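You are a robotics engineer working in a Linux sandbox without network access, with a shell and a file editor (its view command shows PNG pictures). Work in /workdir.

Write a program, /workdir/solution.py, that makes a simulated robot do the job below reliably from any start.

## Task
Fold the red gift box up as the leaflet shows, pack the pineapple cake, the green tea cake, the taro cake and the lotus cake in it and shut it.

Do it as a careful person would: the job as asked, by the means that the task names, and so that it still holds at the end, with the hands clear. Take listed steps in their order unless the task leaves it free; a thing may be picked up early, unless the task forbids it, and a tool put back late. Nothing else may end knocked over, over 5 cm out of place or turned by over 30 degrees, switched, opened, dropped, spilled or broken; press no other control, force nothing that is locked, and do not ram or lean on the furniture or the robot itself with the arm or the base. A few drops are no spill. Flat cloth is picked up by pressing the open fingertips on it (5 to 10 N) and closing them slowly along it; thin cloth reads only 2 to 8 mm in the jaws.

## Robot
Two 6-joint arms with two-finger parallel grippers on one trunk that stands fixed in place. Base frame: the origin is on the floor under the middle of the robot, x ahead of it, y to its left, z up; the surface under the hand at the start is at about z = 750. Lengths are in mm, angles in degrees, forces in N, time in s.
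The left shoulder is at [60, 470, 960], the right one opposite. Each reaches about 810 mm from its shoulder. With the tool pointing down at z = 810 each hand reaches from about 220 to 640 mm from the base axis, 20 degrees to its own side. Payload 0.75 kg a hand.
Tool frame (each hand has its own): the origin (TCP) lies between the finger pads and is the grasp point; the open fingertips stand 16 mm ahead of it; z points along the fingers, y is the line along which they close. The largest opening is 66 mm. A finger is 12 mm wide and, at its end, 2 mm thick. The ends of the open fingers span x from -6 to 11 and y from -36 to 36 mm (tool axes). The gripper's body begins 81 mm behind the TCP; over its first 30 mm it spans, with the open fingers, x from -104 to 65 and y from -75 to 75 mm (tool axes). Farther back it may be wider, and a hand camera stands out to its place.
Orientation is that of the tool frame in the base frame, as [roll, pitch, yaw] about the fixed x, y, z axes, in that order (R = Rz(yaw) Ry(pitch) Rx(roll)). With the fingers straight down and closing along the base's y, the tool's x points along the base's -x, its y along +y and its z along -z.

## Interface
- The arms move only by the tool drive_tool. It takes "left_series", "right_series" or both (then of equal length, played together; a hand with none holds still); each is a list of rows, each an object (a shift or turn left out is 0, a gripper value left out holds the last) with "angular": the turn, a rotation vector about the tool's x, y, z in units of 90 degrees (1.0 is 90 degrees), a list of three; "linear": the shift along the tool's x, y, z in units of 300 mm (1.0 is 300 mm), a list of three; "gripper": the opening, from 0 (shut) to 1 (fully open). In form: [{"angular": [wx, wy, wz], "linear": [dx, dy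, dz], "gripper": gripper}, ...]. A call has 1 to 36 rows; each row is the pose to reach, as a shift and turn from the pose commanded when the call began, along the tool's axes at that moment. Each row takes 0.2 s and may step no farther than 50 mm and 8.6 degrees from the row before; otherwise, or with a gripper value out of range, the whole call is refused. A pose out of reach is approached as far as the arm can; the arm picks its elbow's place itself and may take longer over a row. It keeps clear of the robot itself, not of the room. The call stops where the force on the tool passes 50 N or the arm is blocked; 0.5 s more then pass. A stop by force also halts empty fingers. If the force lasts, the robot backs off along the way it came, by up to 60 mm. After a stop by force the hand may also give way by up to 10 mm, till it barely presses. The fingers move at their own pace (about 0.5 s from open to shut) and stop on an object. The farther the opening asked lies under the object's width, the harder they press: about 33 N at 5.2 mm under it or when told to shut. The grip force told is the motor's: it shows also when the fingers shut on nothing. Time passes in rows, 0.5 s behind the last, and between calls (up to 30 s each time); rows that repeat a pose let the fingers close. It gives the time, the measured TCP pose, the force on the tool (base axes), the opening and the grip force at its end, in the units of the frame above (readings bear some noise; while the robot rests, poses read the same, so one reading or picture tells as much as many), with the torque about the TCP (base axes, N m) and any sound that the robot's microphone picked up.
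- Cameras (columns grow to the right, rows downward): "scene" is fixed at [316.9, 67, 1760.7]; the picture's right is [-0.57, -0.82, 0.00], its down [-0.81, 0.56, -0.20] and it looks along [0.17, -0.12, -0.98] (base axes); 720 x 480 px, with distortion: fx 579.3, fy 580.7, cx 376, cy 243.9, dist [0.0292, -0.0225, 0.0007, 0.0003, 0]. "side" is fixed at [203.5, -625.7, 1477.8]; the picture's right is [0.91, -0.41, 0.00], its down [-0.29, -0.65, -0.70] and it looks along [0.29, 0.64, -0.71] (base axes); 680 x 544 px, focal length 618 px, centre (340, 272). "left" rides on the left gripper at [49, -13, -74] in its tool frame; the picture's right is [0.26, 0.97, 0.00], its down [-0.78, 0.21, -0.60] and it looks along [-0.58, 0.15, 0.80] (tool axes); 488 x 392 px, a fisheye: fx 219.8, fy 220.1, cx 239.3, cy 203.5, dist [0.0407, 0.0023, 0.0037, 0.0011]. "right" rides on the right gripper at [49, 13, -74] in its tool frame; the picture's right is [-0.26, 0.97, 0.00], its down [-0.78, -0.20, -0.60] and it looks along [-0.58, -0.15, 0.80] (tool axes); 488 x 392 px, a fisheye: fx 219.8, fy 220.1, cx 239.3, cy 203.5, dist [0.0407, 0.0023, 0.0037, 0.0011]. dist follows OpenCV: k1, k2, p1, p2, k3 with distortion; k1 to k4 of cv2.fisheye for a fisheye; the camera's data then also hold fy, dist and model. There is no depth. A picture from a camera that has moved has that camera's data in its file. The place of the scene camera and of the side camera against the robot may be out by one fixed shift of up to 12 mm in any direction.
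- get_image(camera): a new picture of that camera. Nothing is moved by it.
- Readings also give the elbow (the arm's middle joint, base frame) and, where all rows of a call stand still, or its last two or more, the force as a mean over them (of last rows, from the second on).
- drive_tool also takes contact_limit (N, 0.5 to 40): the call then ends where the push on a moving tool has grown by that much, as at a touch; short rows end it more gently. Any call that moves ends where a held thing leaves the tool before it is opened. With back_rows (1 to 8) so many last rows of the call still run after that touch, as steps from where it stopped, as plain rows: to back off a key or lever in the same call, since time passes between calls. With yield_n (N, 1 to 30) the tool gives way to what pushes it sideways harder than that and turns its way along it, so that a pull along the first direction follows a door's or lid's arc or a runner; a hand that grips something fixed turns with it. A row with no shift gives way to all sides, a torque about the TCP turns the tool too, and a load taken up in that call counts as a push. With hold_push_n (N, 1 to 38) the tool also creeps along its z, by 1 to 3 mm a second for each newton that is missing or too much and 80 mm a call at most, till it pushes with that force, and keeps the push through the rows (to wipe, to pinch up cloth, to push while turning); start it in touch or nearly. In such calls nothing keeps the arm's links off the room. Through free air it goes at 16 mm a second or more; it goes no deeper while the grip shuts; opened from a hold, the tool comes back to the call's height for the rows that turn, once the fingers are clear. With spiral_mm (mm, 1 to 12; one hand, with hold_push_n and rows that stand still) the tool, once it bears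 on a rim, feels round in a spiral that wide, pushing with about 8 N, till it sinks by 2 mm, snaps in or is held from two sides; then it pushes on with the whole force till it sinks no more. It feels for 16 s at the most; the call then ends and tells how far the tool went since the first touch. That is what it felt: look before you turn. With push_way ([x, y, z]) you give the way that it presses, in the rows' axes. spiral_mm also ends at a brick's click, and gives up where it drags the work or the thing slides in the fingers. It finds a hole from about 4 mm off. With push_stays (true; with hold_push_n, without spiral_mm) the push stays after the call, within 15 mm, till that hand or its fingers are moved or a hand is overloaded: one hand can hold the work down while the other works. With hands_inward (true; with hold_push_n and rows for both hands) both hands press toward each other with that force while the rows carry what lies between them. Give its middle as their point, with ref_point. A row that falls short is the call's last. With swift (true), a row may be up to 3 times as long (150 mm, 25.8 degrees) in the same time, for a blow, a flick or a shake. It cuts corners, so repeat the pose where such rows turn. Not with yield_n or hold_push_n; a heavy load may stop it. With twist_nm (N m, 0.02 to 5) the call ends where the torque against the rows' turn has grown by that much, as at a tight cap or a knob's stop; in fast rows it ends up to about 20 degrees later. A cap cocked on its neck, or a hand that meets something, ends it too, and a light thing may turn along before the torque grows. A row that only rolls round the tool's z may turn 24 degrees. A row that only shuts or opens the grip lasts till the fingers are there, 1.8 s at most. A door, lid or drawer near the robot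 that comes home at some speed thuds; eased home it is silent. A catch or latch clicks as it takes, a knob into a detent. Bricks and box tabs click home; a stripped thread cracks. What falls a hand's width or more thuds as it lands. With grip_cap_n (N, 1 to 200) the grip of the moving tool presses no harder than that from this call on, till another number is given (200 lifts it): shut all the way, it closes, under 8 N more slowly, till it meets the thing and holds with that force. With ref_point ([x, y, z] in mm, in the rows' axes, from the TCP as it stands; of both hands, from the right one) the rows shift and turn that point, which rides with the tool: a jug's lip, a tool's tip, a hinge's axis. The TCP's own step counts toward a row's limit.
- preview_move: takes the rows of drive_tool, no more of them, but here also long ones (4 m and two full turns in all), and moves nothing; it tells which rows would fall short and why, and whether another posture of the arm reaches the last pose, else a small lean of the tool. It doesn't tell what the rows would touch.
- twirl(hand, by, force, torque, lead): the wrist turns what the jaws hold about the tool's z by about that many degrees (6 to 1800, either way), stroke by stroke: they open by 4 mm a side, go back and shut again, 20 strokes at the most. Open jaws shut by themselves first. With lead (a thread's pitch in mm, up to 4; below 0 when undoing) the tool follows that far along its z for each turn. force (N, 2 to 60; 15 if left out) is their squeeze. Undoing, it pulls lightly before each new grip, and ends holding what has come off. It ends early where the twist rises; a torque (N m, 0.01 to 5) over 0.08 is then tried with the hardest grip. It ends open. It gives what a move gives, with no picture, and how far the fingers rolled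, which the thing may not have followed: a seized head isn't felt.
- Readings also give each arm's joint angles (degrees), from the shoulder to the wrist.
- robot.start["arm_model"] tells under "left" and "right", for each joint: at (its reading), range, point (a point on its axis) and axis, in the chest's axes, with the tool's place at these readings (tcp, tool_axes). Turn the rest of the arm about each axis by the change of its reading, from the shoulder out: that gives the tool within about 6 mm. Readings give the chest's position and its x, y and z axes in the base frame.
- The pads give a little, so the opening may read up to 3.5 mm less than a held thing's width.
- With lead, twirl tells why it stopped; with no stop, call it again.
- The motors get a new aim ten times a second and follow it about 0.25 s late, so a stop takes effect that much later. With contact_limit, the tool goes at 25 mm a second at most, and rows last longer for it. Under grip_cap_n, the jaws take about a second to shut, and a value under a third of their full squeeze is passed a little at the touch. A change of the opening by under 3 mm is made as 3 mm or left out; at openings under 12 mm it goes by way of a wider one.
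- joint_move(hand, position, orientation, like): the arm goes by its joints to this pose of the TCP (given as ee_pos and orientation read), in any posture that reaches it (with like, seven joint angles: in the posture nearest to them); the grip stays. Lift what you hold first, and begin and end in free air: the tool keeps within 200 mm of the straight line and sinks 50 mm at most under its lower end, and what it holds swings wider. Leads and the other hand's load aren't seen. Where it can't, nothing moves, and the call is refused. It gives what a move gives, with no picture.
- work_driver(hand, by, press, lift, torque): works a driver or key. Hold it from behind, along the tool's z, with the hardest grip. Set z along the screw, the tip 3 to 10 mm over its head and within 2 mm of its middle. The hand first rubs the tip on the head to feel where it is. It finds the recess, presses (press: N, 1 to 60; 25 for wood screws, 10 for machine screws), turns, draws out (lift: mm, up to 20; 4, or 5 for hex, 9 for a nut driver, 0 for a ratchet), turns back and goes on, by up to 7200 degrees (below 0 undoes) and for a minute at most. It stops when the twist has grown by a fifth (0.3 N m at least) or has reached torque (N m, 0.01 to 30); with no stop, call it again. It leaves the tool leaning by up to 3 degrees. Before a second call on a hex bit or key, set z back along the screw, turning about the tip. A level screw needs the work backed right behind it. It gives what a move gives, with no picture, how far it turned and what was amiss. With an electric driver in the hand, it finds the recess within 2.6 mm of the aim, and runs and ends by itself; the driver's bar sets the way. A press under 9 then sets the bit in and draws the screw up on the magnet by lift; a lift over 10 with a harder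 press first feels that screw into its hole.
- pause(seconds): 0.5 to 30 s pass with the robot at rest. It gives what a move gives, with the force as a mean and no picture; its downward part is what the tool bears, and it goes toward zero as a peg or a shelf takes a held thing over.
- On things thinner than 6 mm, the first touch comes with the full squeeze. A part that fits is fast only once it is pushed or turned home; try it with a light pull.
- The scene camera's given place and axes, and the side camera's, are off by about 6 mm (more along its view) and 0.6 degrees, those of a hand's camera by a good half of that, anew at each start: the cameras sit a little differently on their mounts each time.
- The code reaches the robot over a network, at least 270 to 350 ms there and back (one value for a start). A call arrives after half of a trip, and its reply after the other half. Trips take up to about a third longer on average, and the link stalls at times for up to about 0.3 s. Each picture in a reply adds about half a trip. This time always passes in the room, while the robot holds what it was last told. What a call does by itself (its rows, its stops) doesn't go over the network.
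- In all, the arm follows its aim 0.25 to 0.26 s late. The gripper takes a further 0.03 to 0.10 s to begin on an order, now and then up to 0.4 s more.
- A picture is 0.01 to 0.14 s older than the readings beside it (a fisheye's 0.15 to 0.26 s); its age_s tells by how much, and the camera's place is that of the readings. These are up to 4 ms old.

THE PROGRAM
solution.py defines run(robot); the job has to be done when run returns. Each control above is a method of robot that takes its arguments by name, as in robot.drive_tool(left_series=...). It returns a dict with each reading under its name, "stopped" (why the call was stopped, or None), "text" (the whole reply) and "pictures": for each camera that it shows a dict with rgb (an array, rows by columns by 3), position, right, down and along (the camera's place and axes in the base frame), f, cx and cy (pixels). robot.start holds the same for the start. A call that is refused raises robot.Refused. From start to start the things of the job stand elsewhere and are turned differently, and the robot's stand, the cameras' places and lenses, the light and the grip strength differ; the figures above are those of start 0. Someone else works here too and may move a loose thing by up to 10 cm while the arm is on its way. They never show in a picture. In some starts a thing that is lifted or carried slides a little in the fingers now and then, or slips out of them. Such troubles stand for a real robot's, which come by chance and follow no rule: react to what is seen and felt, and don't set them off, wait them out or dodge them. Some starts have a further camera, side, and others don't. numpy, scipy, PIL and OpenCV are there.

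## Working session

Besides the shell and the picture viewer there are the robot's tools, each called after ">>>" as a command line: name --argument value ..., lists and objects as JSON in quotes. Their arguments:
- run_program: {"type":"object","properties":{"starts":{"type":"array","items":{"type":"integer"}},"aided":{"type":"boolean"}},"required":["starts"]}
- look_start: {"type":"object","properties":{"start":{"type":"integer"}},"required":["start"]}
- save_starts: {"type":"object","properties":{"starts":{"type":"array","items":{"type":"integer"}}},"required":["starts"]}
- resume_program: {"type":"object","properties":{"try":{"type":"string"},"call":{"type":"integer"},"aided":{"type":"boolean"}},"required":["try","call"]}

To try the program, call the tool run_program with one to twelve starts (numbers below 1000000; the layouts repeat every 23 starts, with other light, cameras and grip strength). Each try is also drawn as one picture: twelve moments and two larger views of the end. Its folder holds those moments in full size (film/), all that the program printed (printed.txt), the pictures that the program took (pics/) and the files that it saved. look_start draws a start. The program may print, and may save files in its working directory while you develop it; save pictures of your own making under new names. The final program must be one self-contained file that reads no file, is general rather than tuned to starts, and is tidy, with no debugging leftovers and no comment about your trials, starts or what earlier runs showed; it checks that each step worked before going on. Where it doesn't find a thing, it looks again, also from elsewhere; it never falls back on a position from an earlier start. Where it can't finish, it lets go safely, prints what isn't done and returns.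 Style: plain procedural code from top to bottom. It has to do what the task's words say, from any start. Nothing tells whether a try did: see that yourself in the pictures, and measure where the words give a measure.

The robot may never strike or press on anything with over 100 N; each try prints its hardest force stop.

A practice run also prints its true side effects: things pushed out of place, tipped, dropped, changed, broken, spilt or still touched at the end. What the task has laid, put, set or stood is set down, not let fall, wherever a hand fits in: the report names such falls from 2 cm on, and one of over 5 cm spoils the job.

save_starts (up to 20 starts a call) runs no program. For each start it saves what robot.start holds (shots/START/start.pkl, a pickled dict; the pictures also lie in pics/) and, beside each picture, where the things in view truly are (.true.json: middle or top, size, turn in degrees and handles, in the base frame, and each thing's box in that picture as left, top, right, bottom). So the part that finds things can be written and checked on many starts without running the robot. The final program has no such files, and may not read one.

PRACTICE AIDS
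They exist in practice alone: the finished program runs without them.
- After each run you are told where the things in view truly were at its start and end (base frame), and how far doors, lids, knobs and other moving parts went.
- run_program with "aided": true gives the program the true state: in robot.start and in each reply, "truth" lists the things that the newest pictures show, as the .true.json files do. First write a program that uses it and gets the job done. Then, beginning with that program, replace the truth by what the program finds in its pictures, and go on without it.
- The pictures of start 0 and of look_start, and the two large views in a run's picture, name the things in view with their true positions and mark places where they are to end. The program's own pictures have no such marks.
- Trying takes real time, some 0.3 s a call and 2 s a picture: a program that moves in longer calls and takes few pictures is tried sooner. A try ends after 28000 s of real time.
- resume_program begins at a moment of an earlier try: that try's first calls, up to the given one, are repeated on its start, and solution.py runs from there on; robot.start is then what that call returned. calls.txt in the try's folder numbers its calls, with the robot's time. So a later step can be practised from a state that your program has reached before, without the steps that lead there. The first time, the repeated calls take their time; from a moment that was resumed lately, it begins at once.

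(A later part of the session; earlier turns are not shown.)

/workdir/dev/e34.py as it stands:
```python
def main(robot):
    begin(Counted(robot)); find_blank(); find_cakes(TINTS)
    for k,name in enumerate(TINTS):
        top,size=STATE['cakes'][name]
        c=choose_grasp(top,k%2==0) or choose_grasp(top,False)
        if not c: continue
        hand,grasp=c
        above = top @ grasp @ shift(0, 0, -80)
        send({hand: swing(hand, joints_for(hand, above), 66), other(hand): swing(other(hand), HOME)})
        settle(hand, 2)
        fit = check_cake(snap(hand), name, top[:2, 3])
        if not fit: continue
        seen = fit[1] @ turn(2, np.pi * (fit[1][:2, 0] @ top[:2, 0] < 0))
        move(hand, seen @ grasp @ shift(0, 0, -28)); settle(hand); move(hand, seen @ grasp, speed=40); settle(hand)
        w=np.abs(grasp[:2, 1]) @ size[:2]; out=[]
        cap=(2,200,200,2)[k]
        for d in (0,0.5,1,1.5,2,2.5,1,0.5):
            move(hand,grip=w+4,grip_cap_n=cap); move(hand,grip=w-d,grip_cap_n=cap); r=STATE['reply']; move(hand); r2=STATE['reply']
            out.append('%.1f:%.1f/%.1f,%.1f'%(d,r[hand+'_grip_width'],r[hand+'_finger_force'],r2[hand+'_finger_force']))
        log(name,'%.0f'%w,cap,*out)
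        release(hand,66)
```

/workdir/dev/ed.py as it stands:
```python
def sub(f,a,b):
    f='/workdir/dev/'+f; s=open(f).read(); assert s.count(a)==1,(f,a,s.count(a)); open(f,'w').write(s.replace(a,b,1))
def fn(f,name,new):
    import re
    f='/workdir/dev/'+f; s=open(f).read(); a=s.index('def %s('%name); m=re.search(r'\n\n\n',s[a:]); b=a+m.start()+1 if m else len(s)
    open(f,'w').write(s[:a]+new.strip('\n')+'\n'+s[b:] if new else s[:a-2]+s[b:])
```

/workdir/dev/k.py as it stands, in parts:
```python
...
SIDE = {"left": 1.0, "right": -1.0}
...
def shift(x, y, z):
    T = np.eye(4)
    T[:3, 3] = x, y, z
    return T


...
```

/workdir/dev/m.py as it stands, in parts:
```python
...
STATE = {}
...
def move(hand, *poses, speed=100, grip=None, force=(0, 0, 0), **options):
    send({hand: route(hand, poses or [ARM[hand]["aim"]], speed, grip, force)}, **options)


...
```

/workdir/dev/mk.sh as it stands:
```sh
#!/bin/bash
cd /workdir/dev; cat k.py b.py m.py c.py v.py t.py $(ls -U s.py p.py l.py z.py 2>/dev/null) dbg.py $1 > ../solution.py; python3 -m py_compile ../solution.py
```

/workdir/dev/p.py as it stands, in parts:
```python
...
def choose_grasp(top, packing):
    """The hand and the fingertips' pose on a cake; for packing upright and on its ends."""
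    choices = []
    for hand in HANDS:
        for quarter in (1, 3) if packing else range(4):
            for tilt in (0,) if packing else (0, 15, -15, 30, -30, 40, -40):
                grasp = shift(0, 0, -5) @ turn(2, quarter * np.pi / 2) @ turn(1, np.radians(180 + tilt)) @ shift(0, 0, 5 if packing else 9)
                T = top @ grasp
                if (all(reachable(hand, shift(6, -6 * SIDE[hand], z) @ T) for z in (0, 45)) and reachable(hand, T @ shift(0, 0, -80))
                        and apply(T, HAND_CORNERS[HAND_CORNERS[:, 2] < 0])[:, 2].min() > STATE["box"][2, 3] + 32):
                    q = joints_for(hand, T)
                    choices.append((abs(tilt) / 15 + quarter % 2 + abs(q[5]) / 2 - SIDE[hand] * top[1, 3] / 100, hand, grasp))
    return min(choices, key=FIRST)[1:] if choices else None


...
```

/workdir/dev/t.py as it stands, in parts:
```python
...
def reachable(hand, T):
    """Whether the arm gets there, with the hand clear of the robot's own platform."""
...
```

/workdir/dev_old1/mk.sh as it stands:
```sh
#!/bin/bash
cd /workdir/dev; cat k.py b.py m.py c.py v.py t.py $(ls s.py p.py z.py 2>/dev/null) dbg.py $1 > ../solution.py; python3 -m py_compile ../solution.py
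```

>>> run_program --starts '[5,13,28]' --aided true

```text
start 5: the program ran to its end; ended at 307 s after 194 calls; force stops 0; side effects: cake pineapple broken; cake lotus broken; picture: runs/112_start5/film.png
truly, at the start (base frame, mm): red gift box middle [327.0, 13.0, 754.0], turned -96.0 degrees; pineapple cake middle [473.0, 276.0, 763.0], turned 3.0 degrees; red gift box inside top [331.0, 13.0, 755.0], turned -96.0 degrees; green tea cake middle [386.0, 324.0, 763.0], turned -165.0 degrees; taro cake middle [287.0, -253.0, 763.0], turned 47.0 degrees; lotus cake middle [537.0, -143.0, 763.0], turned 50.0 degrees; red gift box right outer wall middle [316.0, -101.0, 754.0], turned to -0.0 degrees (shut 90.0, open 0.0); red gift box right wall top middle [313.0, -131.0, 754.0], turned to 0.0 degrees (shut 90.0, open 0.0); red gift box right back ear middle [395.0, -102.0, 754.0], turned to 0.0 degrees (shut 90.0, open 0.0); red gift box right inner wall middle [310.0, -160.0, 754.0], turned to 0.0 degrees (shut 90.0, open 0.0); red gift box right front ear middle [237.0, -87.0, 754.0], turned to -0.0 degrees (shut 90.0, open 0.0); red gift box back wall middle [407.0, 5.0, 754.0], turned to -0.0 degrees (shut 90.0, open 0.0); red gift box right lid wing middle [477.0, -98.0, 754.0], turned to 0.0 degrees (shut 90.0, open 0.0); red gift box front wall middle [247.0, 21.0, 754.0], turned to 0.0 degrees (shut 90.0, open 0.0); red gift box lid middle [486.0, -2.0, 754.0], turned to -0.0 degrees (shut 90.0, open 0.0); red gift box left wall top middle [341.0, 157.0, 754.0], turned to 0.0 degrees (shut 90.0, open 0.0)
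truly, at the end (base frame, mm): red gift box middle [326.0, 15.0, 754.0], turned -96.0 degrees; pineapple cake middle [473.0, 274.0, 763.0], turned 2.0 degrees; red gift box inside top [329.0, 14.0, 755.0], turned -96.0 degrees; green tea cake middle [386.0, 324.0, 763.0], turned -165.0 degrees; taro cake middle [286.0, -255.0, 763.0], turned 47.0 degrees; lotus cake middle [534.0, -140.0, 763.0], turned 50.0 degrees; red gift box right lid wing middle [476.0, -97.0, 754.0], turned to 0.0 degrees (shut 90.0, open 0.0); red gift box tuck flap middle [559.0, -9.0, 754.0], turned to 0.0 degrees (shut 90.0, open 0.0); red gift box lid middle [484.0, -1.0, 754.0], turned to -0.0 degrees (shut 90.0, open 0.0); red gift box right back ear middle [394.0, -101.0, 754.0], turned to 0.0 degrees (shut 90.0, open 0.0); red gift box back wall middle [406.0, 7.0, 754.0], turned to -0.0 degrees (shut 90.0, open 0.0); red gift box right wall top middle [311.0, -130.0, 754.0], turned to -0.0 degrees (shut 90.0, open 0.0); red gift box right outer wall middle [314.0, -100.0, 754.0], turned to 0.0 degrees (shut 90.0, open 0.0); red gift box right inner wall middle [308.0, -159.0, 754.0], turned to -0.0 degrees (shut 90.0, open 0.0); red gift box left lid wing middle [495.0, 94.0, 754.0], turned to 0.0 degrees (shut 90.0, open 0.0); leaflet middle [789.0, -43.0, 885.0], turned -87.0 degrees
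truly, parts that move: red gift box right outer wall turns from 90 (shut) to 0 (open) degrees: -0 at the start, -0 to -0 on the way, 0 at the end; red gift box right wall top turns from 90 (shut) to 0 (open) degrees: 0 at the start, 0 to 0 on the way, -0 at the end; red gift box right back ear turns from 90 (shut) to 0 (open) degrees: 0 at the start, 0 to 0 on the way, 0 at the end; red gift box right inner wall turns from 90 (shut) to 0 (open) degrees: 0 at the start, 0 to 0 on the way, -0 at the end; red gift box right front ear turns from 90 (shut) to 0 (open) degrees: -0 at the start, -0 to -0 on the way, -0 at the end; red gift box back wall turns from 90 (shut) to 0 (open) degrees: -0 at the start, -0 to -0 on the way, -0 at the end; red gift box right lid wing turns from 90 (shut) to 0 (open) degrees: 0 at the start, 0 to 0 on the way, 0 at the end; red gift box front wall turns from 90 (shut) to 0 (open) degrees: 0 at the start, 0 to 0 on the way, 0 at the end

start 13: the program ran to its end; ended at 150 s after 86 calls; force stops 0; side effects: none; picture: runs/112_start13/film.png
truly, at the start (base frame, mm): red gift box middle [399.0, -41.0, 743.0], turned 28.0 degrees; pineapple cake middle [561.0, 215.0, 753.0], turned -177.0 degrees; red gift box inside top [397.0, -38.0, 745.0], turned 28.0 degrees; green tea cake middle [367.0, 319.0, 753.0], turned -52.0 degrees; taro cake middle [366.0, -259.0, 753.0], turned -147.0 degrees; lotus cake middle [503.0, -405.0, 753.0], turned -41.0 degrees; red gift box left front ear middle [340.0, -161.0, 743.0], turned to -0.0 degrees (shut 90.0, open 0.0); red gift box front wall middle [436.0, -112.0, 743.0], turned to 0.0 degrees (shut 90.0, open 0.0); red gift box left outer wall middle [297.0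, -94.0, 743.0], turned to -0.0 degrees (shut 90.0, open 0.0); red gift box lid middle [326.0, 100.0, 743.0], turned to -0.0 degrees (shut 90.0, open 0.0); red gift box tuck flap middle [291.0, 167.0, 743.0], turned to -0.0 degrees (shut 90.0, open 0.0); red gift box left wall top middle [271.0, -108.0, 743.0], turned to 0.0 degrees (shut 90.0, open 0.0); red gift box left inner wall middle [245.0, -122.0, 743.0], turned to 0.0 degrees (shut 90.0, open 0.0); red gift box right lid wing middle [410.0, 146.0, 743.0], turned to 0.0 degrees (shut 90.0, open 0.0); red gift box back wall middle [362.0, 30.0, 743.0], turned to -0.0 degrees (shut 90.0, open 0.0); red gift box left lid wing middle [240.0, 57.0, 743.0], turned to 0.0 degrees (shut 90.0, open 0.0)
truly, at the end (base frame, mm): red gift box middle [399.0, -41.0, 743.0], turned 28.0 degrees; pineapple cake middle [560.0, 215.0, 753.0], turned -177.0 degrees; red gift box inside top [397.0, -38.0, 745.0], turned 28.0 degrees; green tea cake middle [367.0, 319.0, 753.0], turned -52.0 degrees; taro cake middle [366.0, -259.0, 753.0], turned -147.0 degrees; lotus cake middle [503.0, -405.0, 753.0], turned -41.0 degrees; red gift box right lid wing middle [410.0, 146.0, 743.0], turned to 0.0 degrees (shut 90.0, open 0.0); red gift box right back ear middle [459.0, 79.0, 743.0], turned to 0.0 degrees (shut 90.0, open 0.0); red gift box right inner wall middle [554.0, 39.0, 743.0], turned to 0.0 degrees (shut 90.0, open 0.0); red gift box right wall top middle [528.0, 26.0, 743.0], turned to 0.0 degrees (shut 90.0, open 0.0); red gift box right outer wall middle [501.0, 12.0, 743.0], turned to -0.0 degrees (shut 90.0, open 0.0); red gift box lid middle [326.0, 100.0, 743.0], turned to -0.0 degrees (shut 90.0, open 0.0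); red gift box back wall middle [362.0, 30.0, 743.0], turned to -0.0 degrees (shut 90.0, open 0.0); red gift box tuck flap middle [291.0, 167.0, 743.0], turned to -0.0 degrees (shut 90.0, open 0.0); red gift box right front ear middle [532.0, -61.0, 743.0], turned to -0.0 degrees (shut 90.0, open 0.0); leaflet middle [793.0, -58.0, 874.0], turned -79.0 degrees
truly, parts that move: red gift box left front ear turns from 90 (shut) to 0 (open) degrees: -0 at the start, -0 to -0 on the way, -0 at the end; red gift box front wall turns from 90 (shut) to 0 (open) degrees: 0 at the start, 0 to 0 on the way, 0 at the end; red gift box left outer wall turns from 90 (shut) to 0 (open) degrees: -0 at the start, -0 to -0 on the way, -0 at the end; red gift box lid turns from 90 (shut) to 0 (open) degrees: -0 at the start, -0 to -0 on the way, -0 at the end; red gift box tuck flap turns from 90 (shut) to 0 (open) degrees: -0 at the start, -0 to -0 on the way, -0 at the end; red gift box left wall top turns from 90 (shut) to 0 (open) degrees: 0 at the start, 0 to 0 on the way, 0 at the end; red gift box left inner wall turns from 90 (shut) to 0 (open) degrees: 0 at the start, 0 to 0 on the way, 0 at the end; red gift box right lid wing turns from 90 (shut) to 0 (open) degrees: 0 at the start, 0 to 0 on the way, 0 at the end
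EXC

start 28: the program ran to its end; ended at 324 s after 201 calls; force stops 0; side effects: none; picture: runs/112_start28/film.png
truly, at the start (base frame, mm): red gift box middle [327.0, 13.0, 754.0], turned -96.0 degrees; pineapple cake middle [473.0, 276.0, 763.0], turned 3.0 degrees; red gift box inside top [331.0, 13.0, 755.0], turned -96.0 degrees; green tea cake middle [386.0, 324.0, 763.0], turned -165.0 degrees; taro cake middle [287.0, -253.0, 763.0], turned 47.0 degrees; lotus cake middle [537.0, -143.0, 763.0], turned 50.0 degrees; red gift box right outer wall middle [316.0, -101.0, 754.0], turned to -0.0 degrees (shut 90.0, open 0.0); red gift box right wall top middle [313.0, -131.0, 754.0], turned to 0.0 degrees (shut 90.0, open 0.0); red gift box right inner wall middle [310.0, -160.0, 754.0], turned to 0.0 degrees (shut 90.0, open 0.0); red gift box right back ear middle [395.0, -102.0, 754.0], turned to 0.0 degrees (shut 90.0, open 0.0); red gift box right front ear middle [237.0, -87.0, 754.0], turned to -0.0 degrees (shut 90.0, open 0.0); red gift box back wall middle [407.0, 5.0, 754.0], turned to -0.0 degrees (shut 90.0, open 0.0); red gift box right lid wing middle [477.0, -98.0, 754.0], turned to 0.0 degrees (shut 90.0, open 0.0); red gift box front wall middle [247.0, 21.0, 754.0], turned to 0.0 degrees (shut 90.0, open 0.0); red gift box left front ear middle [259.0, 129.0, 754.0], turned to -0.0 degrees (shut 90.0, open 0.0); red gift box left outer wall middle [338.0, 128.0, 754.0], turned to -0.0 degrees (shut 90.0, open 0.0)
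truly, at the end (base frame, mm): red gift box middle [327.0, 13.0, 754.0], turned -96.0 degrees; pineapple cake middle [472.0, 276.0, 763.0], turned 4.0 degrees; red gift box inside top [331.0, 13.0, 755.0], turned -96.0 degrees; green tea cake middle [386.0, 326.0, 763.0], turned -165.0 degrees; taro cake middle [288.0, -252.0, 763.0], turned 48.0 degrees; lotus cake middle [536.0, -141.0, 763.0], turned 50.0 degrees; red gift box right lid wing middle [477.0, -98.0, 754.0], turned to -0.0 degrees (shut 90.0, open 0.0); red gift box tuck flap middle [560.0, -9.0, 754.0], turned to 0.0 degrees (shut 90.0, open 0.0); red gift box lid middle [486.0, -2.0, 754.0], turned to -0.0 degrees (shut 90.0, open 0.0); red gift box right back ear middle [395.0, -102.0, 754.0], turned to -0.0 degrees (shut 90.0, open 0.0); red gift box back wall middle [407.0, 5.0, 754.0], turned to -0.0 degrees (shut 90.0, open 0.0); red gift box right wall top middle [313.0, -131.0, 754.0], turned to -0.0 degrees (shut 90.0, open 0.0); red gift box right outer wall middle [316.0, -101.0, 754.0], turned to -0.0 degrees (shut 90.0, open 0.0); red gift box right inner wall middle [310.0, -160.0, 754.0], turned to -0.0 degrees (shut 90.0, open 0.0); red gift box left lid wing middle [496.0, 93.0, 754.0], turned to -0.0 degrees (shut 90.0, open 0.0); leaflet middle [789.0, -43.0, 885.0], turned -87.0 degrees
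truly, parts that move: red gift box right outer wall turns from 90 (shut) to 0 (open) degrees: -0 at the start, -0 to -0 on the way, -0 at the end; red gift box right wall top turns from 90 (shut) to 0 (open) degrees: 0 at the start, 0 to 0 on the way, -0 at the end; red gift box right inner wall turns from 90 (shut) to 0 (open) degrees: 0 at the start, 0 to 0 on the way, -0 at the end; red gift box right back ear turns from 90 (shut) to 0 (open) degrees: 0 at the start, 0 to 0 on the way, -0 at the end; red gift box right front ear turns from 90 (shut) to 0 (open) degrees: -0 at the start, -0 to -0 on the way, -0 at the end; red gift box back wall turns from 90 (shut) to 0 (open) degrees: -0 at the start, -0 to -0 on the way, -0 at the end; red gift box right lid wing turns from 90 (shut) to 0 (open) degrees: 0 at the start, 0 to 0 on the way, -0 at the end; red gift box front wall turns from 90 (shut) to 0 (open) degrees: 0 at the start, 0 to 0 on the way, 0 at the end
```

```bash
cd /workdir/runs && for f in 112_*/log.txt; do echo $f; grep -v "near\|survey\|found\|>>" $f | cut -c1-260; done
```

```text
112_start13/log.txt
   ! 79 stopped in row 2 (left hand): the held thing left the tool; the commanded pose is now the measured one
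pineapple 54 2 0.0:54.0/0.3,0.1 0.5:52.8/4.4,4.7 1.0:53.2/3.1,2.8 1.5:53.4/3.0,3.0 2.0:53.4/2.1,2.6 2.5:53.4/2.2,1.8 1.0:53.2/0.1,0.0 0.5:54.1/0.0,0.0
Traceback (most recent call last):
  File "solution.py", line 1803, in run
    try: main(robot)
         ~~~~^^^^^^^
  File "solution.py", line 1859, in main
    c=choose_grasp(top,k%2==0) or choose_grasp(top,False)
      ~~~~~~~~~~~~^^^^^^^^^^^^
  File "solution.py", line 1323, in choose_grasp
    q = joints_for(hand, T)
  File "solution.py", line 289, in joints_for
    raise Trouble("a place is out of the %s hand's reach %s" % (hand, q is not None and np.degrees(q)))
<run_path>.Trouble: a place is out of the left hand's reach [  12.    22.6  145.7  127.2   31.9 -165.5]

CHECKPOINT end call 86
112_start28/log.txt
   ! 73 stopped in row 2 (left hand): the held thing left the tool; the commanded pose is now the measured one
   ! 77 stopped in row 2 (left hand): the held thing left the tool; the commanded pose is now the measured one
pineapple 54 2 0.0:53.7/2.7,2.1 0.5:53.9/0.2,0.5 1.0:51.3/27.5,27.4 1.5:53.7/2.6,1.8 2.0:53.0/11.6,4.3 2.5:53.6/3.2,3.1 1.0:53.6/3.1,3.5 0.5:54.6/0.1,0.0
   ! 107 stopped in row 2 (left hand): the held thing left the tool; the commanded pose is now the measured one
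   ! 120 stopped in row 2 (left hand): the held thing left the tool; the commanded pose is now the measured one
green tea 33 200 0.0:33.0/1.6,1.1 0.5:31.3/29.1,28.7 1.0:31.3/29.2,29.4 1.5:32.5/6.8,6.8 2.0:32.1/8.3,8.7 2.5:32.0/12.1,11.4 1.0:31.3/29.7,29.9 0.5:32.8/1.4,1.7
   ! 148 stopped in row 2 (right hand): the held thing left the tool; the commanded pose is now the measured one
   ! 158 stopped in row 2 (right hand): the held thing left the tool; the commanded pose is now the measured one
taro 54 200 0.0:54.1/0.1,0.4 0.5:53.9/0.0,0.4 1.0:51.3/27.1,26.8 1.5:51.3/28.6,28.5 2.0:52.9/6.6,7.6 2.5:52.9/7.2,7.7 1.0:51.3/26.6,26.6 0.5:53.7/1.0,1.9
   ! 194 stopped in row 2 (right hand): the held thing left the tool; the commanded pose is now the measured one
lotus 33 2 0.0:32.6/2.6,2.7 0.5:32.3/5.8,5.7 1.0:32.6/3.7,4.1 1.5:32.5/4.7,4.1 2.0:32.6/4.1,3.1 2.5:32.5/4.4,4.3 1.0:30.9/28.2,28.1 0.5:32.0/10.0,9.7
CHECKPOINT end call 201
112_start5/log.txt
   ! 73 stopped in row 2 (left hand): the held thing left the tool; the commanded pose is now the measured one
   ! 77 heard: crack
   ! 77 stopped in row 2 (left hand): the held thing left the tool; the commanded pose is now the measured one
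pineapple 54 2 0.0:54.1/0.4,0.4 0.5:51.9/2.9,2.4 1.0:51.8/2.4,2.3 1.5:52.4/1.7,2.1 2.0:51.7/0.1,0.1 2.5:51.7/0.0,0.0 1.0:51.7/0.0,0.1 0.5:51.7/0.0,0.1
green tea 33 200 0.0:32.9/0.6,0.6 0.5:31.6/4.9,4.7 1.0:32.2/2.4,2.6 1.5:32.1/2.7,2.9 2.0:32.0/2.9,3.5 2.5:31.6/4.9,5.1 1.0:32.2/2.4,2.1 0.5:32.6/1.2,1.6
   ! 145 stopped in row 2 (right hand): the held thing left the tool; the commanded pose is now the measured one
taro 54 200 0.0:54.1/0.0,0.0 0.5:53.3/0.7,0.9 1.0:51.7/3.5,3.0 1.5:51.5/3.8,3.1 2.0:52.1/2.1,2.2 2.5:51.9/2.5,2.8 1.0:53.1/0.6,0.4 0.5:53.4/0.6,0.8
   ! 178 stopped in row 1 (right hand): the held thing left the tool; the commanded pose is now the measured one
   ! 187 stopped in row 2 (right hand): the held thing left the tool; the commanded pose is now the measured one
   ! 191 heard: crack
lotus 33 2 0.0:32.4/1.3,1.0 0.5:32.0/1.5,1.7 1.0:31.8/2.0,2.4 1.5:31.6/2.4,2.7 2.0:31.5/3.2,2.9 2.5:31.5/2.9,3.4 1.0:32.0/1.7,1.2 0.5:32.5/0.0,0.1
CHECKPOINT end call 194
```

```bash
cd /workdir/dev && python3 - <<'E'
from ed import *
sub('p.py','''if (all(reachable(hand, shift(6, -6 * SIDE[hand], z) @ T) for z in (0, 45)) and reachable(hand, T @ shift(0, 0, -80))
                        and apply''','''way = [T, T @ shift(0, 0, -80)] + [shift(6, -6 * SIDE[hand], z) @ T for z in (0, 45)]
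                if all(reachable(hand, P) for P in way) and apply''')
s=open('e34.py').read()
s=s.replace("cap=(2,200,200,2)[k]","cap=200").replace("(0,0.5,1,1.5,2,2.5,1,0.5)","((2,2,2,2.5,2.5,2.5,3,3,3,3.5) if w>40 else (2,2,2,2,2.3,2.3,2.3,2.6,2.6,2.6))").replace("move(hand,grip=w+4,grip_cap_n=cap); move(hand,grip=w-d,grip_cap_n=cap)","move(hand,grip=66); move(hand,grip=w-d)").replace("move(hand); r2=STATE['reply']","move(hand,shift(0,0,20)@seen@grasp); r2=STATE['reply']; move(hand,seen@grasp,speed=40)").replace("'%.1f:%.1f/%.1f,%.1f'","'%.1f:%.1f/%.0f,%.0f'")
open('e34.py','w').write(s)
E
./mk.sh e34.py
```

```text
  File "../solution.py", line 1322
    if all(reachable(hand, P) for P in way) and apply(T, HAND_CORNERS[HAND_CORNERS[:, 2] < 0])[:, 2].min() > STATE["box"][2, 3] + 32):
                                                                                                                                    ^
SyntaxError: unmatched ')'
```

>>> run_program --starts '[5,28,74]' --aided true

```text
start 5: the program crashed; ended at 0 s after 0 calls; force stops 0; side effects: none; picture: runs/113_start5/film.png
truly, at the start (base frame, mm): red gift box middle [327.0, 13.0, 754.0], turned -96.0 degrees; pineapple cake middle [473.0, 276.0, 763.0], turned 3.0 degrees; red gift box inside top [331.0, 13.0, 755.0], turned -96.0 degrees; green tea cake middle [386.0, 324.0, 763.0], turned -165.0 degrees; taro cake middle [287.0, -253.0, 763.0], turned 47.0 degrees; lotus cake middle [537.0, -143.0, 763.0], turned 50.0 degrees; red gift box right outer wall middle [316.0, -101.0, 754.0], turned to -0.0 degrees (shut 90.0, open 0.0); red gift box right wall top middle [313.0, -131.0, 754.0], turned to 0.0 degrees (shut 90.0, open 0.0); red gift box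 right back ear middle [395.0, -102.0, 754.0], turned to 0.0 degrees (shut 90.0, open 0.0); red gift box right inner wall middle [310.0, -160.0, 754.0], turned to 0.0 degrees (shut 90.0, open 0.0); red gift box right front ear middle [237.0, -87.0, 754.0], turned to -0.0 degrees (shut 90.0, open 0.0); red gift box back wall middle [407.0, 5.0, 754.0], turned to -0.0 degrees (shut 90.0, open 0.0); red gift box right lid wing middle [477.0, -98.0, 754.0], turned to 0.0 degrees (shut 90.0, open 0.0); red gift box front wall middle [247.0, 21.0, 754.0], turned to 0.0 degrees (shut 90.0, open 0.0); red gift box lid middle [486.0, -2.0, 754.0], turned to -0.0 degrees (shut 90.0, open 0.0); red gift box left wall top middle [341.0, 157.0, 754.0], turned to 0.0 degrees (shut 90.0, open 0.0)
truly, at the end (base frame, mm): red gift box middle [327.0, 13.0, 754.0], turned -96.0 degrees; pineapple cake middle [473.0, 276.0, 763.0], turned 3.0 degrees; red gift box inside top [331.0, 13.0, 755.0], turned -96.0 degrees; green tea cake middle [386.0, 324.0, 763.0], turned -165.0 degrees; taro cake middle [287.0, -253.0, 763.0], turned 47.0 degrees; lotus cake middle [537.0, -143.0, 763.0], turned 50.0 degrees; red gift box right outer wall middle [316.0, -101.0, 754.0], turned to -0.0 degrees (shut 90.0, open 0.0); red gift box right wall top middle [313.0, -131.0, 754.0], turned to 0.0 degrees (shut 90.0, open 0.0); red gift box right back ear middle [395.0, -102.0, 754.0], turned to 0.0 degrees (shut 90.0, open 0.0); red gift box right inner wall middle [310.0, -160.0, 754.0], turned to 0.0 degrees (shut 90.0, open 0.0); red gift box right front ear middle [237.0, -87.0, 754.0], turned to -0.0 degrees (shut 90.0, open 0.0); red gift box back wall middle [407.0, 5.0, 754.0], turned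 to -0.0 degrees (shut 90.0, open 0.0); red gift box right lid wing middle [477.0, -98.0, 754.0], turned to 0.0 degrees (shut 90.0, open 0.0); red gift box front wall middle [247.0, 21.0, 754.0], turned to 0.0 degrees (shut 90.0, open 0.0); red gift box lid middle [486.0, -2.0, 754.0], turned to -0.0 degrees (shut 90.0, open 0.0); red gift box left wall top middle [341.0, 157.0, 754.0], turned to 0.0 degrees (shut 90.0, open 0.0)
truly, parts that move: red gift box right outer wall turns from 90 (shut) to 0 (open) degrees: -0 at the start, -0 to -0 on the way, -0 at the end; red gift box right wall top turns from 90 (shut) to 0 (open) degrees: 0 at the start, 0 to 0 on the way, 0 at the end; red gift box right back ear turns from 90 (shut) to 0 (open) degrees: 0 at the start, 0 to 0 on the way, 0 at the end; red gift box right inner wall turns from 90 (shut) to 0 (open) degrees: 0 at the start, 0 to 0 on the way, 0 at the end; red gift box right front ear turns from 90 (shut) to 0 (open) degrees: -0 at the start, -0 to -0 on the way, -0 at the end; red gift box back wall turns from 90 (shut) to 0 (open) degrees: -0 at the start, -0 to -0 on the way, -0 at the end; red gift box right lid wing turns from 90 (shut) to 0 (open) degrees: 0 at the start, 0 to 0 on the way, 0 at the end; red gift box front wall turns from 90 (shut) to 0 (open) degrees: 0 at the start, 0 to 0 on the way, 0 at the end
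Traceback (most recent call last):
  File "solution.py", line 1322
    if all(reachable(hand, P) for P in way) and apply(T, HAND_CORNERS[HAND_CORNERS[:, 2] < 0])[:, 2].min() > STATE["box"][2, 3] + 32):
                                                                                                                                    ^
SyntaxError: unmatched ')'

start 28: the program crashed; ended at 0 s after 0 calls; force stops 0; side effects: none; picture: runs/113_start28/film.png
truly, at the start (base frame, mm): red gift box middle [327.0, 13.0, 754.0], turned -96.0 degrees; pineapple cake middle [473.0, 276.0, 763.0], turned 3.0 degrees; red gift box inside top [331.0, 13.0, 755.0], turned -96.0 degrees; green tea cake middle [386.0, 324.0, 763.0], turned -165.0 degrees; taro cake middle [287.0, -253.0, 763.0], turned 47.0 degrees; lotus cake middle [537.0, -143.0, 763.0], turned 50.0 degrees; red gift box right outer wall middle [316.0, -101.0, 754.0], turned to -0.0 degrees (shut 90.0, open 0.0); red gift box right wall top middle [313.0, -131.0, 754.0], turned to 0.0 degrees (shut 90.0, open 0.0); red gift box right inner wall middle [310.0, -160.0, 754.0], turned to 0.0 degrees (shut 90.0, open 0.0); red gift box right back ear middle [395.0, -102.0, 754.0], turned to 0.0 degrees (shut 90.0, open 0.0); red gift box right front ear middle [237.0, -87.0, 754.0], turned to -0.0 degrees (shut 90.0, open 0.0); red gift box back wall middle [407.0, 5.0, 754.0], turned to -0.0 degrees (shut 90.0, open 0.0); red gift box right lid wing middle [477.0, -98.0, 754.0], turned to 0.0 degrees (shut 90.0, open 0.0); red gift box front wall middle [247.0, 21.0, 754.0], turned to 0.0 degrees (shut 90.0, open 0.0); red gift box left front ear middle [259.0, 129.0, 754.0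], turned to -0.0 degrees (shut 90.0, open 0.0); red gift box left outer wall middle [338.0, 128.0, 754.0], turned to -0.0 degrees (shut 90.0, open 0.0)
truly, at the end (base frame, mm): red gift box middle [327.0, 13.0, 754.0], turned -96.0 degrees; pineapple cake middle [473.0, 276.0, 763.0], turned 3.0 degrees; red gift box inside top [331.0, 13.0, 755.0], turned -96.0 degrees; green tea cake middle [386.0, 324.0, 763.0], turned -165.0 degrees; taro cake middle [287.0, -253.0, 763.0], turned 47.0 degrees; lotus cake middle [537.0, -143.0, 763.0], turned 50.0 degrees; red gift box right outer wall middle [316.0, -101.0, 754.0], turned to -0.0 degrees (shut 90.0, open 0.0); red gift box right wall top middle [313.0, -131.0, 754.0], turned to 0.0 degrees (shut 90.0, open 0.0); red gift box right inner wall middle [310.0, -160.0, 754.0], turned to 0.0 degrees (shut 90.0, open 0.0); red gift box right back ear middle [395.0, -102.0, 754.0], turned to 0.0 degrees (shut 90.0, open 0.0); red gift box right front ear middle [237.0, -87.0, 754.0], turned to -0.0 degrees (shut 90.0, open 0.0); red gift box back wall middle [407.0, 5.0, 754.0], turned to -0.0 degrees (shut 90.0, open 0.0); red gift box right lid wing middle [477.0, -98.0, 754.0], turned to 0.0 degrees (shut 90.0, open 0.0); red gift box front wall middle [247.0, 21.0, 754.0], turned to 0.0 degrees (shut 90.0, open 0.0); red gift box left front ear middle [259.0, 129.0, 754.0], turned to -0.0 degrees (shut 90.0, open 0.0); red gift box left outer wall middle [338.0, 128.0, 754.0], turned to -0.0 degrees (shut 90.0, open 0.0)
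truly, parts that move: red gift box right outer wall turns from 90 (shut) to 0 (open) degrees: -0 at the start, -0 to -0 on the way, -0 at the end; red gift box right wall top turns from 90 (shut) to 0 (open) degrees: 0 at the start, 0 to 0 on the way, 0 at the end; red gift box right inner wall turns from 90 (shut) to 0 (open) degrees: 0 at the start, 0 to 0 on the way, 0 at the end; red gift box right back ear turns from 90 (shut) to 0 (open) degrees: 0 at the start, 0 to 0 on the way, 0 at the end; red gift box right front ear turns from 90 (shut) to 0 (open) degrees: -0 at the start, -0 to -0 on the way, -0 at the end; red gift box back wall turns from 90 (shut) to 0 (open) degrees: -0 at the start, -0 to -0 on the way, -0 at the end; red gift box right lid wing turns from 90 (shut) to 0 (open) degrees: 0 at the start, 0 to 0 on the way, 0 at the end; red gift box front wall turns from 90 (shut) to 0 (open) degrees: 0 at the start, 0 to 0 on the way, 0 at the end
Traceback (most recent call last):
  File "solution.py", line 1322
    if all(reachable(hand, P) for P in way) and apply(T, HAND_CORNERS[HAND_CORNERS[:, 2] < 0])[:, 2].min() > STATE["box"][2, 3] + 32):
                                                                                                                                    ^
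SyntaxError: unmatched ')'

start 74: the program crashed; ended at 0 s after 0 calls; force stops 0; side effects: none; picture: runs/113_start74/film.png
truly, at the start (base frame, mm): red gift box middle [327.0, 13.0, 754.0], turned -96.0 degrees; pineapple cake middle [473.0, 276.0, 763.0], turned 3.0 degrees; red gift box inside top [331.0, 13.0, 755.0], turned -96.0 degrees; green tea cake middle [386.0, 324.0, 763.0], turned -165.0 degrees; taro cake middle [287.0, -253.0, 763.0], turned 47.0 degrees; lotus cake middle [537.0, -143.0, 763.0], turned 50.0 degrees; red gift box left outer wall middle [338.0, 128.0, 754.0], turned to -0.0 degrees (shut 90.0, open 0.0); red gift box left wall top middle [341.0, 157.0, 754.0], turned to 0.0 degrees (shut 90.0, open 0.0); red gift box left inner wall middle [344.0, 187.0, 754.0], turned to 0.0 degrees (shut 90.0, open 0.0); red gift box left front ear middle [259.0, 129.0, 754.0], turned to -0.0 degrees (shut 90.0, open 0.0); red gift box left back ear middle [416.0, 114.0, 754.0], turned to 0.0 degrees (shut 90.0, open 0.0); red gift box front wall middle [247.0, 21.0, 754.0], turned to 0.0 degrees (shut 90.0, open 0.0); red gift box back wall middle [407.0, 5.0, 754.0], turned to -0.0 degrees (shut 90.0, open 0.0); red gift box left lid wing middle [496.0, 93.0, 754.0], turned to 0.0 degrees (shut 90.0, open 0.0); red gift box right front ear middle [238.0, -87.0, 754.0], turned to -0.0 degrees (shut 90.0, open 0.0); red gift box right outer wall middle [316.0, -101.0, 754.0], turned to -0.0 degrees (shut 90.0, open 0.0)
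truly, at the end (base frame, mm): red gift box middle [327.0, 13.0, 754.0], turned -96.0 degrees; pineapple cake middle [473.0, 276.0, 763.0], turned 3.0 degrees; red gift box inside top [331.0, 13.0, 755.0], turned -96.0 degrees; green tea cake middle [386.0, 324.0, 763.0], turned -165.0 degrees; taro cake middle [287.0, -253.0, 763.0], turned 47.0 degrees; lotus cake middle [537.0, -143.0, 763.0], turned 50.0 degrees; red gift box left outer wall middle [338.0, 128.0, 754.0], turned to -0.0 degrees (shut 90.0, open 0.0); red gift box left wall top middle [341.0, 157.0, 754.0], turned to 0.0 degrees (shut 90.0, open 0.0); red gift box left inner wall middle [344.0, 187.0, 754.0], turned to 0.0 degrees (shut 90.0, open 0.0); red gift box left front ear middle [259.0, 129.0, 754.0], turned to -0.0 degrees (shut 90.0, open 0.0); red gift box left back ear middle [416.0, 114.0, 754.0], turned to 0.0 degrees (shut 90.0, open 0.0); red gift box front wall middle [247.0, 21.0, 754.0], turned to 0.0 degrees (shut 90.0, open 0.0); red gift box back wall middle [407.0, 5.0, 754.0], turned to -0.0 degrees (shut 90.0, open 0.0); red gift box left lid wing middle [496.0, 93.0, 754.0], turned to 0.0 degrees (shut 90.0, open 0.0); red gift box right front ear middle [238.0, -87.0, 754.0], turned to -0.0 degrees (shut 90.0, open 0.0); red gift box right outer wall middle [316.0, -101.0, 754.0], turned to -0.0 degrees (shut 90.0, open 0.0)
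truly, parts that move: red gift box left outer wall turns from 90 (shut) to 0 (open) degrees: -0 at the start, -0 to -0 on the way, -0 at the end; red gift box left wall top turns from 90 (shut) to 0 (open) degrees: 0 at the start, 0 to 0 on the way, 0 at the end; red gift box left inner wall turns from 90 (shut) to 0 (open) degrees: 0 at the start, 0 to 0 on the way, 0 at the end; red gift box left front ear turns from 90 (shut) to 0 (open) degrees: -0 at the start, -0 to -0 on the way, -0 at the end; red gift box left back ear turns from 90 (shut) to 0 (open) degrees: 0 at the start, 0 to 0 on the way, 0 at the end; red gift box front wall turns from 90 (shut) to 0 (open) degrees: 0 at the start, 0 to 0 on the way, 0 at the end; red gift box back wall turns from 90 (shut) to 0 (open) degrees: -0 at the start, -0 to -0 on the way, -0 at the end; red gift box left lid wing turns from 90 (shut) to 0 (open) degrees: 0 at the start, 0 to 0 on the way, 0 at the end
Traceback (most recent call last):
  File "solution.py", line 1322
    if all(reachable(hand, P) for P in way) and apply(T, HAND_CORNERS[HAND_CORNERS[:, 2] < 0])[:, 2].min() > STATE["box"][2, 3] + 32):
                                                                                                                                    ^
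SyntaxError: unmatched ')'
```

```bash
cd /workdir/runs && for f in 113_*/log.txt; do echo $f; grep -v "near\|survey\|found\|>>" $f | cut -c1-260; done
```

```text
113_*/log.txtgrep: 113_*/log.txt: No such file or directory
```

```bash
cd /workdir/dev && sed -i 's/> STATE\["box"\]\[2, 3\] + 32):/> STATE["box"][2, 3] + 32:/' p.py && ./mk.sh e34.py && echo built
```

```text
built
```

>>> run_program --starts '[5,28]' --aided true

```text
start 5: the program ran to its end; ended at 439 s after 266 calls; force stops 0; side effects: cake tea broken; cake lotus broken; picture: runs/114_start5/film.png
truly, at the start (base frame, mm): red gift box middle [327.0, 13.0, 754.0], turned -96.0 degrees; pineapple cake middle [473.0, 276.0, 763.0], turned 3.0 degrees; red gift box inside top [331.0, 13.0, 755.0], turned -96.0 degrees; green tea cake middle [386.0, 324.0, 763.0], turned -165.0 degrees; taro cake middle [287.0, -253.0, 763.0], turned 47.0 degrees; lotus cake middle [537.0, -143.0, 763.0], turned 50.0 degrees; red gift box right outer wall middle [316.0, -101.0, 754.0], turned to -0.0 degrees (shut 90.0, open 0.0); red gift box right wall top middle [313.0, -131.0, 754.0], turned to 0.0 degrees (shut 90.0, open 0.0); red gift box right back ear middle [395.0, -102.0, 754.0], turned to 0.0 degrees (shut 90.0, open 0.0); red gift box right inner wall middle [310.0, -160.0, 754.0], turned to 0.0 degrees (shut 90.0, open 0.0); red gift box right front ear middle [237.0, -87.0, 754.0], turned to -0.0 degrees (shut 90.0, open 0.0); red gift box back wall middle [407.0, 5.0, 754.0], turned to -0.0 degrees (shut 90.0, open 0.0); red gift box right lid wing middle [477.0, -98.0, 754.0], turned to 0.0 degrees (shut 90.0, open 0.0); red gift box front wall middle [247.0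, 21.0, 754.0], turned to 0.0 degrees (shut 90.0, open 0.0); red gift box lid middle [486.0, -2.0, 754.0], turned to -0.0 degrees (shut 90.0, open 0.0); red gift box left wall top middle [341.0, 157.0, 754.0], turned to 0.0 degrees (shut 90.0, open 0.0)
truly, at the end (base frame, mm): red gift box middle [328.0, 12.0, 754.0], turned -96.0 degrees; pineapple cake middle [470.0, 276.0, 763.0], turned 3.0 degrees; red gift box inside top [332.0, 12.0, 755.0], turned -96.0 degrees; green tea cake middle [387.0, 326.0, 763.0], turned -165.0 degrees; taro cake middle [287.0, -253.0, 763.0], turned 49.0 degrees; lotus cake middle [535.0, -139.0, 763.0], turned 50.0 degrees; red gift box right lid wing middle [479.0, -99.0, 754.0], turned to -0.0 degrees (shut 90.0, open 0.0); red gift box tuck flap middle [562.0, -10.0, 754.0], turned to 0.0 degrees (shut 90.0, open 0.0); red gift box lid middle [487.0, -3.0, 754.0], turned to -0.0 degrees (shut 90.0, open 0.0); red gift box right back ear middle [396.0, -103.0, 754.0], turned to -0.0 degrees (shut 90.0, open 0.0); red gift box back wall middle [408.0, 5.0, 754.0], turned to 0.0 degrees (shut 90.0, open 0.0); red gift box right outer wall middle [317.0, -102.0, 754.0], turned to -0.0 degrees (shut 90.0, open 0.0); red gift box right wall top middle [314.0, -132.0, 754.0], turned to -0.0 degrees (shut 90.0, open 0.0); red gift box right inner wall middle [311.0, -161.0, 754.0], turned to -0.0 degrees (shut 90.0, open 0.0); red gift box left lid wing middle [497.0, 93.0, 754.0], turned to -0.0 degrees (shut 90.0, open 0.0); leaflet middle [789.0, -43.0, 885.0], turned -87.0 degrees
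truly, parts that move: red gift box right outer wall turns from 90 (shut) to 0 (open) degrees: -0 at the start, -0 to -0 on the way, -0 at the end; red gift box right wall top turns from 90 (shut) to 0 (open) degrees: 0 at the start, 0 to 0 on the way, -0 at the end; red gift box right back ear turns from 90 (shut) to 0 (open) degrees: 0 at the start, 0 to 0 on the way, -0 at the end; red gift box right inner wall turns from 90 (shut) to 0 (open) degrees: 0 at the start, 0 to 0 on the way, -0 at the end; red gift box right front ear turns from 90 (shut) to 0 (open) degrees: -0 at the start, -0 to -0 on the way, -0 at the end; red gift box back wall turns from 90 (shut) to 0 (open) degrees: -0 at the start, -0 to -0 on the way, 0 at the end; red gift box right lid wing turns from 90 (shut) to 0 (open) degrees: 0 at the start, 0 to 0 on the way, -0 at the end; red gift box front wall turns from 90 (shut) to 0 (open) degrees: 0 at the start, 0 to 0 on the way, 0 at the end

start 28: the program ran to its end; ended at 447 s after 264 calls; force stops 0; side effects: none; picture: runs/114_start28/film.png
truly, at the start (base frame, mm): red gift box middle [327.0, 13.0, 754.0], turned -96.0 degrees; pineapple cake middle [473.0, 276.0, 763.0], turned 3.0 degrees; red gift box inside top [331.0, 13.0, 755.0], turned -96.0 degrees; green tea cake middle [386.0, 324.0, 763.0], turned -165.0 degrees; taro cake middle [287.0, -253.0, 763.0], turned 47.0 degrees; lotus cake middle [537.0, -143.0, 763.0], turned 50.0 degrees; red gift box right outer wall middle [316.0, -101.0, 754.0], turned to -0.0 degrees (shut 90.0, open 0.0); red gift box right wall top middle [313.0, -131.0, 754.0], turned to 0.0 degrees (shut 90.0, open 0.0); red gift box right inner wall middle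 [310.0, -160.0, 754.0], turned to 0.0 degrees (shut 90.0, open 0.0); red gift box right back ear middle [395.0, -102.0, 754.0], turned to 0.0 degrees (shut 90.0, open 0.0); red gift box right front ear middle [237.0, -87.0, 754.0], turned to -0.0 degrees (shut 90.0, open 0.0); red gift box back wall middle [407.0, 5.0, 754.0], turned to -0.0 degrees (shut 90.0, open 0.0); red gift box right lid wing middle [477.0, -98.0, 754.0], turned to 0.0 degrees (shut 90.0, open 0.0); red gift box front wall middle [247.0, 21.0, 754.0], turned to 0.0 degrees (shut 90.0, open 0.0); red gift box left front ear middle [259.0, 129.0, 754.0], turned to -0.0 degrees (shut 90.0, open 0.0); red gift box left outer wall middle [338.0, 128.0, 754.0], turned to -0.0 degrees (shut 90.0, open 0.0)
truly, at the end (base frame, mm): red gift box middle [327.0, 13.0, 754.0], turned -96.0 degrees; pineapple cake middle [471.0, 277.0, 763.0], turned 3.0 degrees; red gift box inside top [331.0, 13.0, 755.0], turned -96.0 degrees; green tea cake middle [386.0, 324.0, 763.0], turned -166.0 degrees; taro cake middle [237.0, -337.0, 763.0], turned 47.0 degrees; lotus cake middle [540.0, -142.0, 763.0], turned 50.0 degrees; red gift box right lid wing middle [477.0, -98.0, 754.0], turned to 0.0 degrees (shut 90.0, open 0.0); red gift box tuck flap middle [560.0, -9.0, 754.0], turned to -0.0 degrees (shut 90.0, open 0.0); red gift box right back ear middle [395.0, -102.0, 754.0], turned to 0.0 degrees (shut 90.0, open 0.0); red gift box lid middle [486.0, -2.0, 754.0], turned to -0.0 degrees (shut 90.0, open 0.0); red gift box back wall middle [407.0, 5.0, 754.0], turned to -0.0 degrees (shut 90.0, open 0.0); red gift box right wall top middle [313.0, -131.0, 754.0], turned to 0.0 degrees (shut 90.0, open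 0.0); red gift box right outer wall middle [316.0, -101.0, 754.0], turned to -0.0 degrees (shut 90.0, open 0.0); red gift box right inner wall middle [310.0, -160.0, 754.0], turned to 0.0 degrees (shut 90.0, open 0.0); red gift box left lid wing middle [496.0, 93.0, 754.0], turned to 0.0 degrees (shut 90.0, open 0.0); leaflet middle [789.0, -43.0, 885.0], turned -87.0 degrees
truly, parts that move: red gift box right outer wall turns from 90 (shut) to 0 (open) degrees: -0 at the start, -0 to -0 on the way, -0 at the end; red gift box right wall top turns from 90 (shut) to 0 (open) degrees: 0 at the start, 0 to 0 on the way, 0 at the end; red gift box right inner wall turns from 90 (shut) to 0 (open) degrees: 0 at the start, 0 to 0 on the way, 0 at the end; red gift box right back ear turns from 90 (shut) to 0 (open) degrees: 0 at the start, 0 to 0 on the way, 0 at the end; red gift box right front ear turns from 90 (shut) to 0 (open) degrees: -0 at the start, -0 to -0 on the way, -0 at the end; red gift box back wall turns from 90 (shut) to 0 (open) degrees: -0 at the start, -0 to -0 on the way, -0 at the end; red gift box right lid wing turns from 90 (shut) to 0 (open) degrees: 0 at the start, 0 to 0 on the way, 0 at the end; red gift box front wall turns from 90 (shut) to 0 (open) degrees: 0 at the start, 0 to 0 on the way, 0 at the end
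```

```bash
cd /workdir/runs && for f in 114_*/log.txt; do echo $f; grep -v "near\|survey\|found\|>>" $f | cut -c1-260; done
```

```text
114_start28/log.txt
pineapple 54 200 2.0:52.9/8,9 2.0:52.9/8,8 2.0:52.9/8,8 2.5:52.9/8,8 2.5:52.9/8,8 2.5:52.9/8,7 3.0:52.5/10,11 3.0:52.5/11,11 3.0:52.5/10,11 3.5:52.4/13,13
green tea 33 200 2.0:32.1/9,9 2.0:32.1/8,9 2.0:32.1/10,9 2.0:32.1/9,9 2.3:32.1/9,9 2.3:32.1/11,11 2.3:32.1/9,9 2.6:32.1/9,10 2.6:32.1/9,10 2.6:32.0/12,12
taro 54 200 2.0:52.0/0,0 2.0:52.0/0,0 2.0:52.0/0,0 2.5:51.0/0,0 2.5:51.0/0,0 2.5:51.0/0,0 3.0:51.0/0,0 3.0:51.0/0,0 3.0:51.0/0,0 3.5:50.0/0,0
lotus 33 200 2.0:32.1/8,8 2.0:32.1/9,8 2.0:32.1/8,8 2.0:32.1/9,9 2.3:32.1/8,8 2.3:32.1/8,7 2.3:32.0/8,9 2.6:32.0/9,9 2.6:32.0/10,9 2.6:32.0/9,9
CHECKPOINT end call 264
114_start5/log.txt
   ! 83 stopped in row 2 (left hand): the held thing left the tool; the commanded pose is now the measured one
pineapple 54 200 2.0:52.5/2,2 2.0:52.5/2,1 2.0:52.5/1,1 2.5:51.8/3,3 2.5:51.6/4,4 2.5:51.8/3,3 3.0:51.7/2,3 3.0:51.6/3,3 3.0:51.6/3,3 3.5:51.6/3,3
   ! 135 heard: crack
   ! 135 stopped in row 2 (left hand): the held thing left the tool; the commanded pose is now the measured one
green tea 33 200 2.0:31.8/4,4 2.0:31.9/3,4 2.0:31.9/3,4 2.0:31.9/3,3 2.3:30.2/0,0 2.3:31.0/0,0 2.3:31.0/0,0 2.6:30.0/0,0 2.6:30.0/0,0 2.6:30.0/0,0
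   ! 190 stopped in row 2 (right hand): the held thing left the tool; the commanded pose is now the measured one
taro 54 200 2.0:52.5/2,1 2.0:52.5/2,1 2.0:52.4/1,2 2.5:51.8/3,3 2.5:51.4/4,4 2.5:51.8/2,3 3.0:51.7/3,3 3.0:51.6/3,3 3.0:51.6/3,3 3.5:51.6/3,3
   ! 245 heard: crack
   ! 245 stopped in row 2 (right hand): the held thing left the tool; the commanded pose is now the measured one
lotus 33 200 2.0:31.5/3,3 2.0:31.7/2,2 2.0:31.6/3,3 2.0:31.5/3,3 2.3:31.5/3,2 2.3:31.1/0,0 2.3:31.0/0,0 2.6:30.0/0,0 2.6:30.0/0,0 2.6:30.0/0,0
CHECKPOINT end call 266
```

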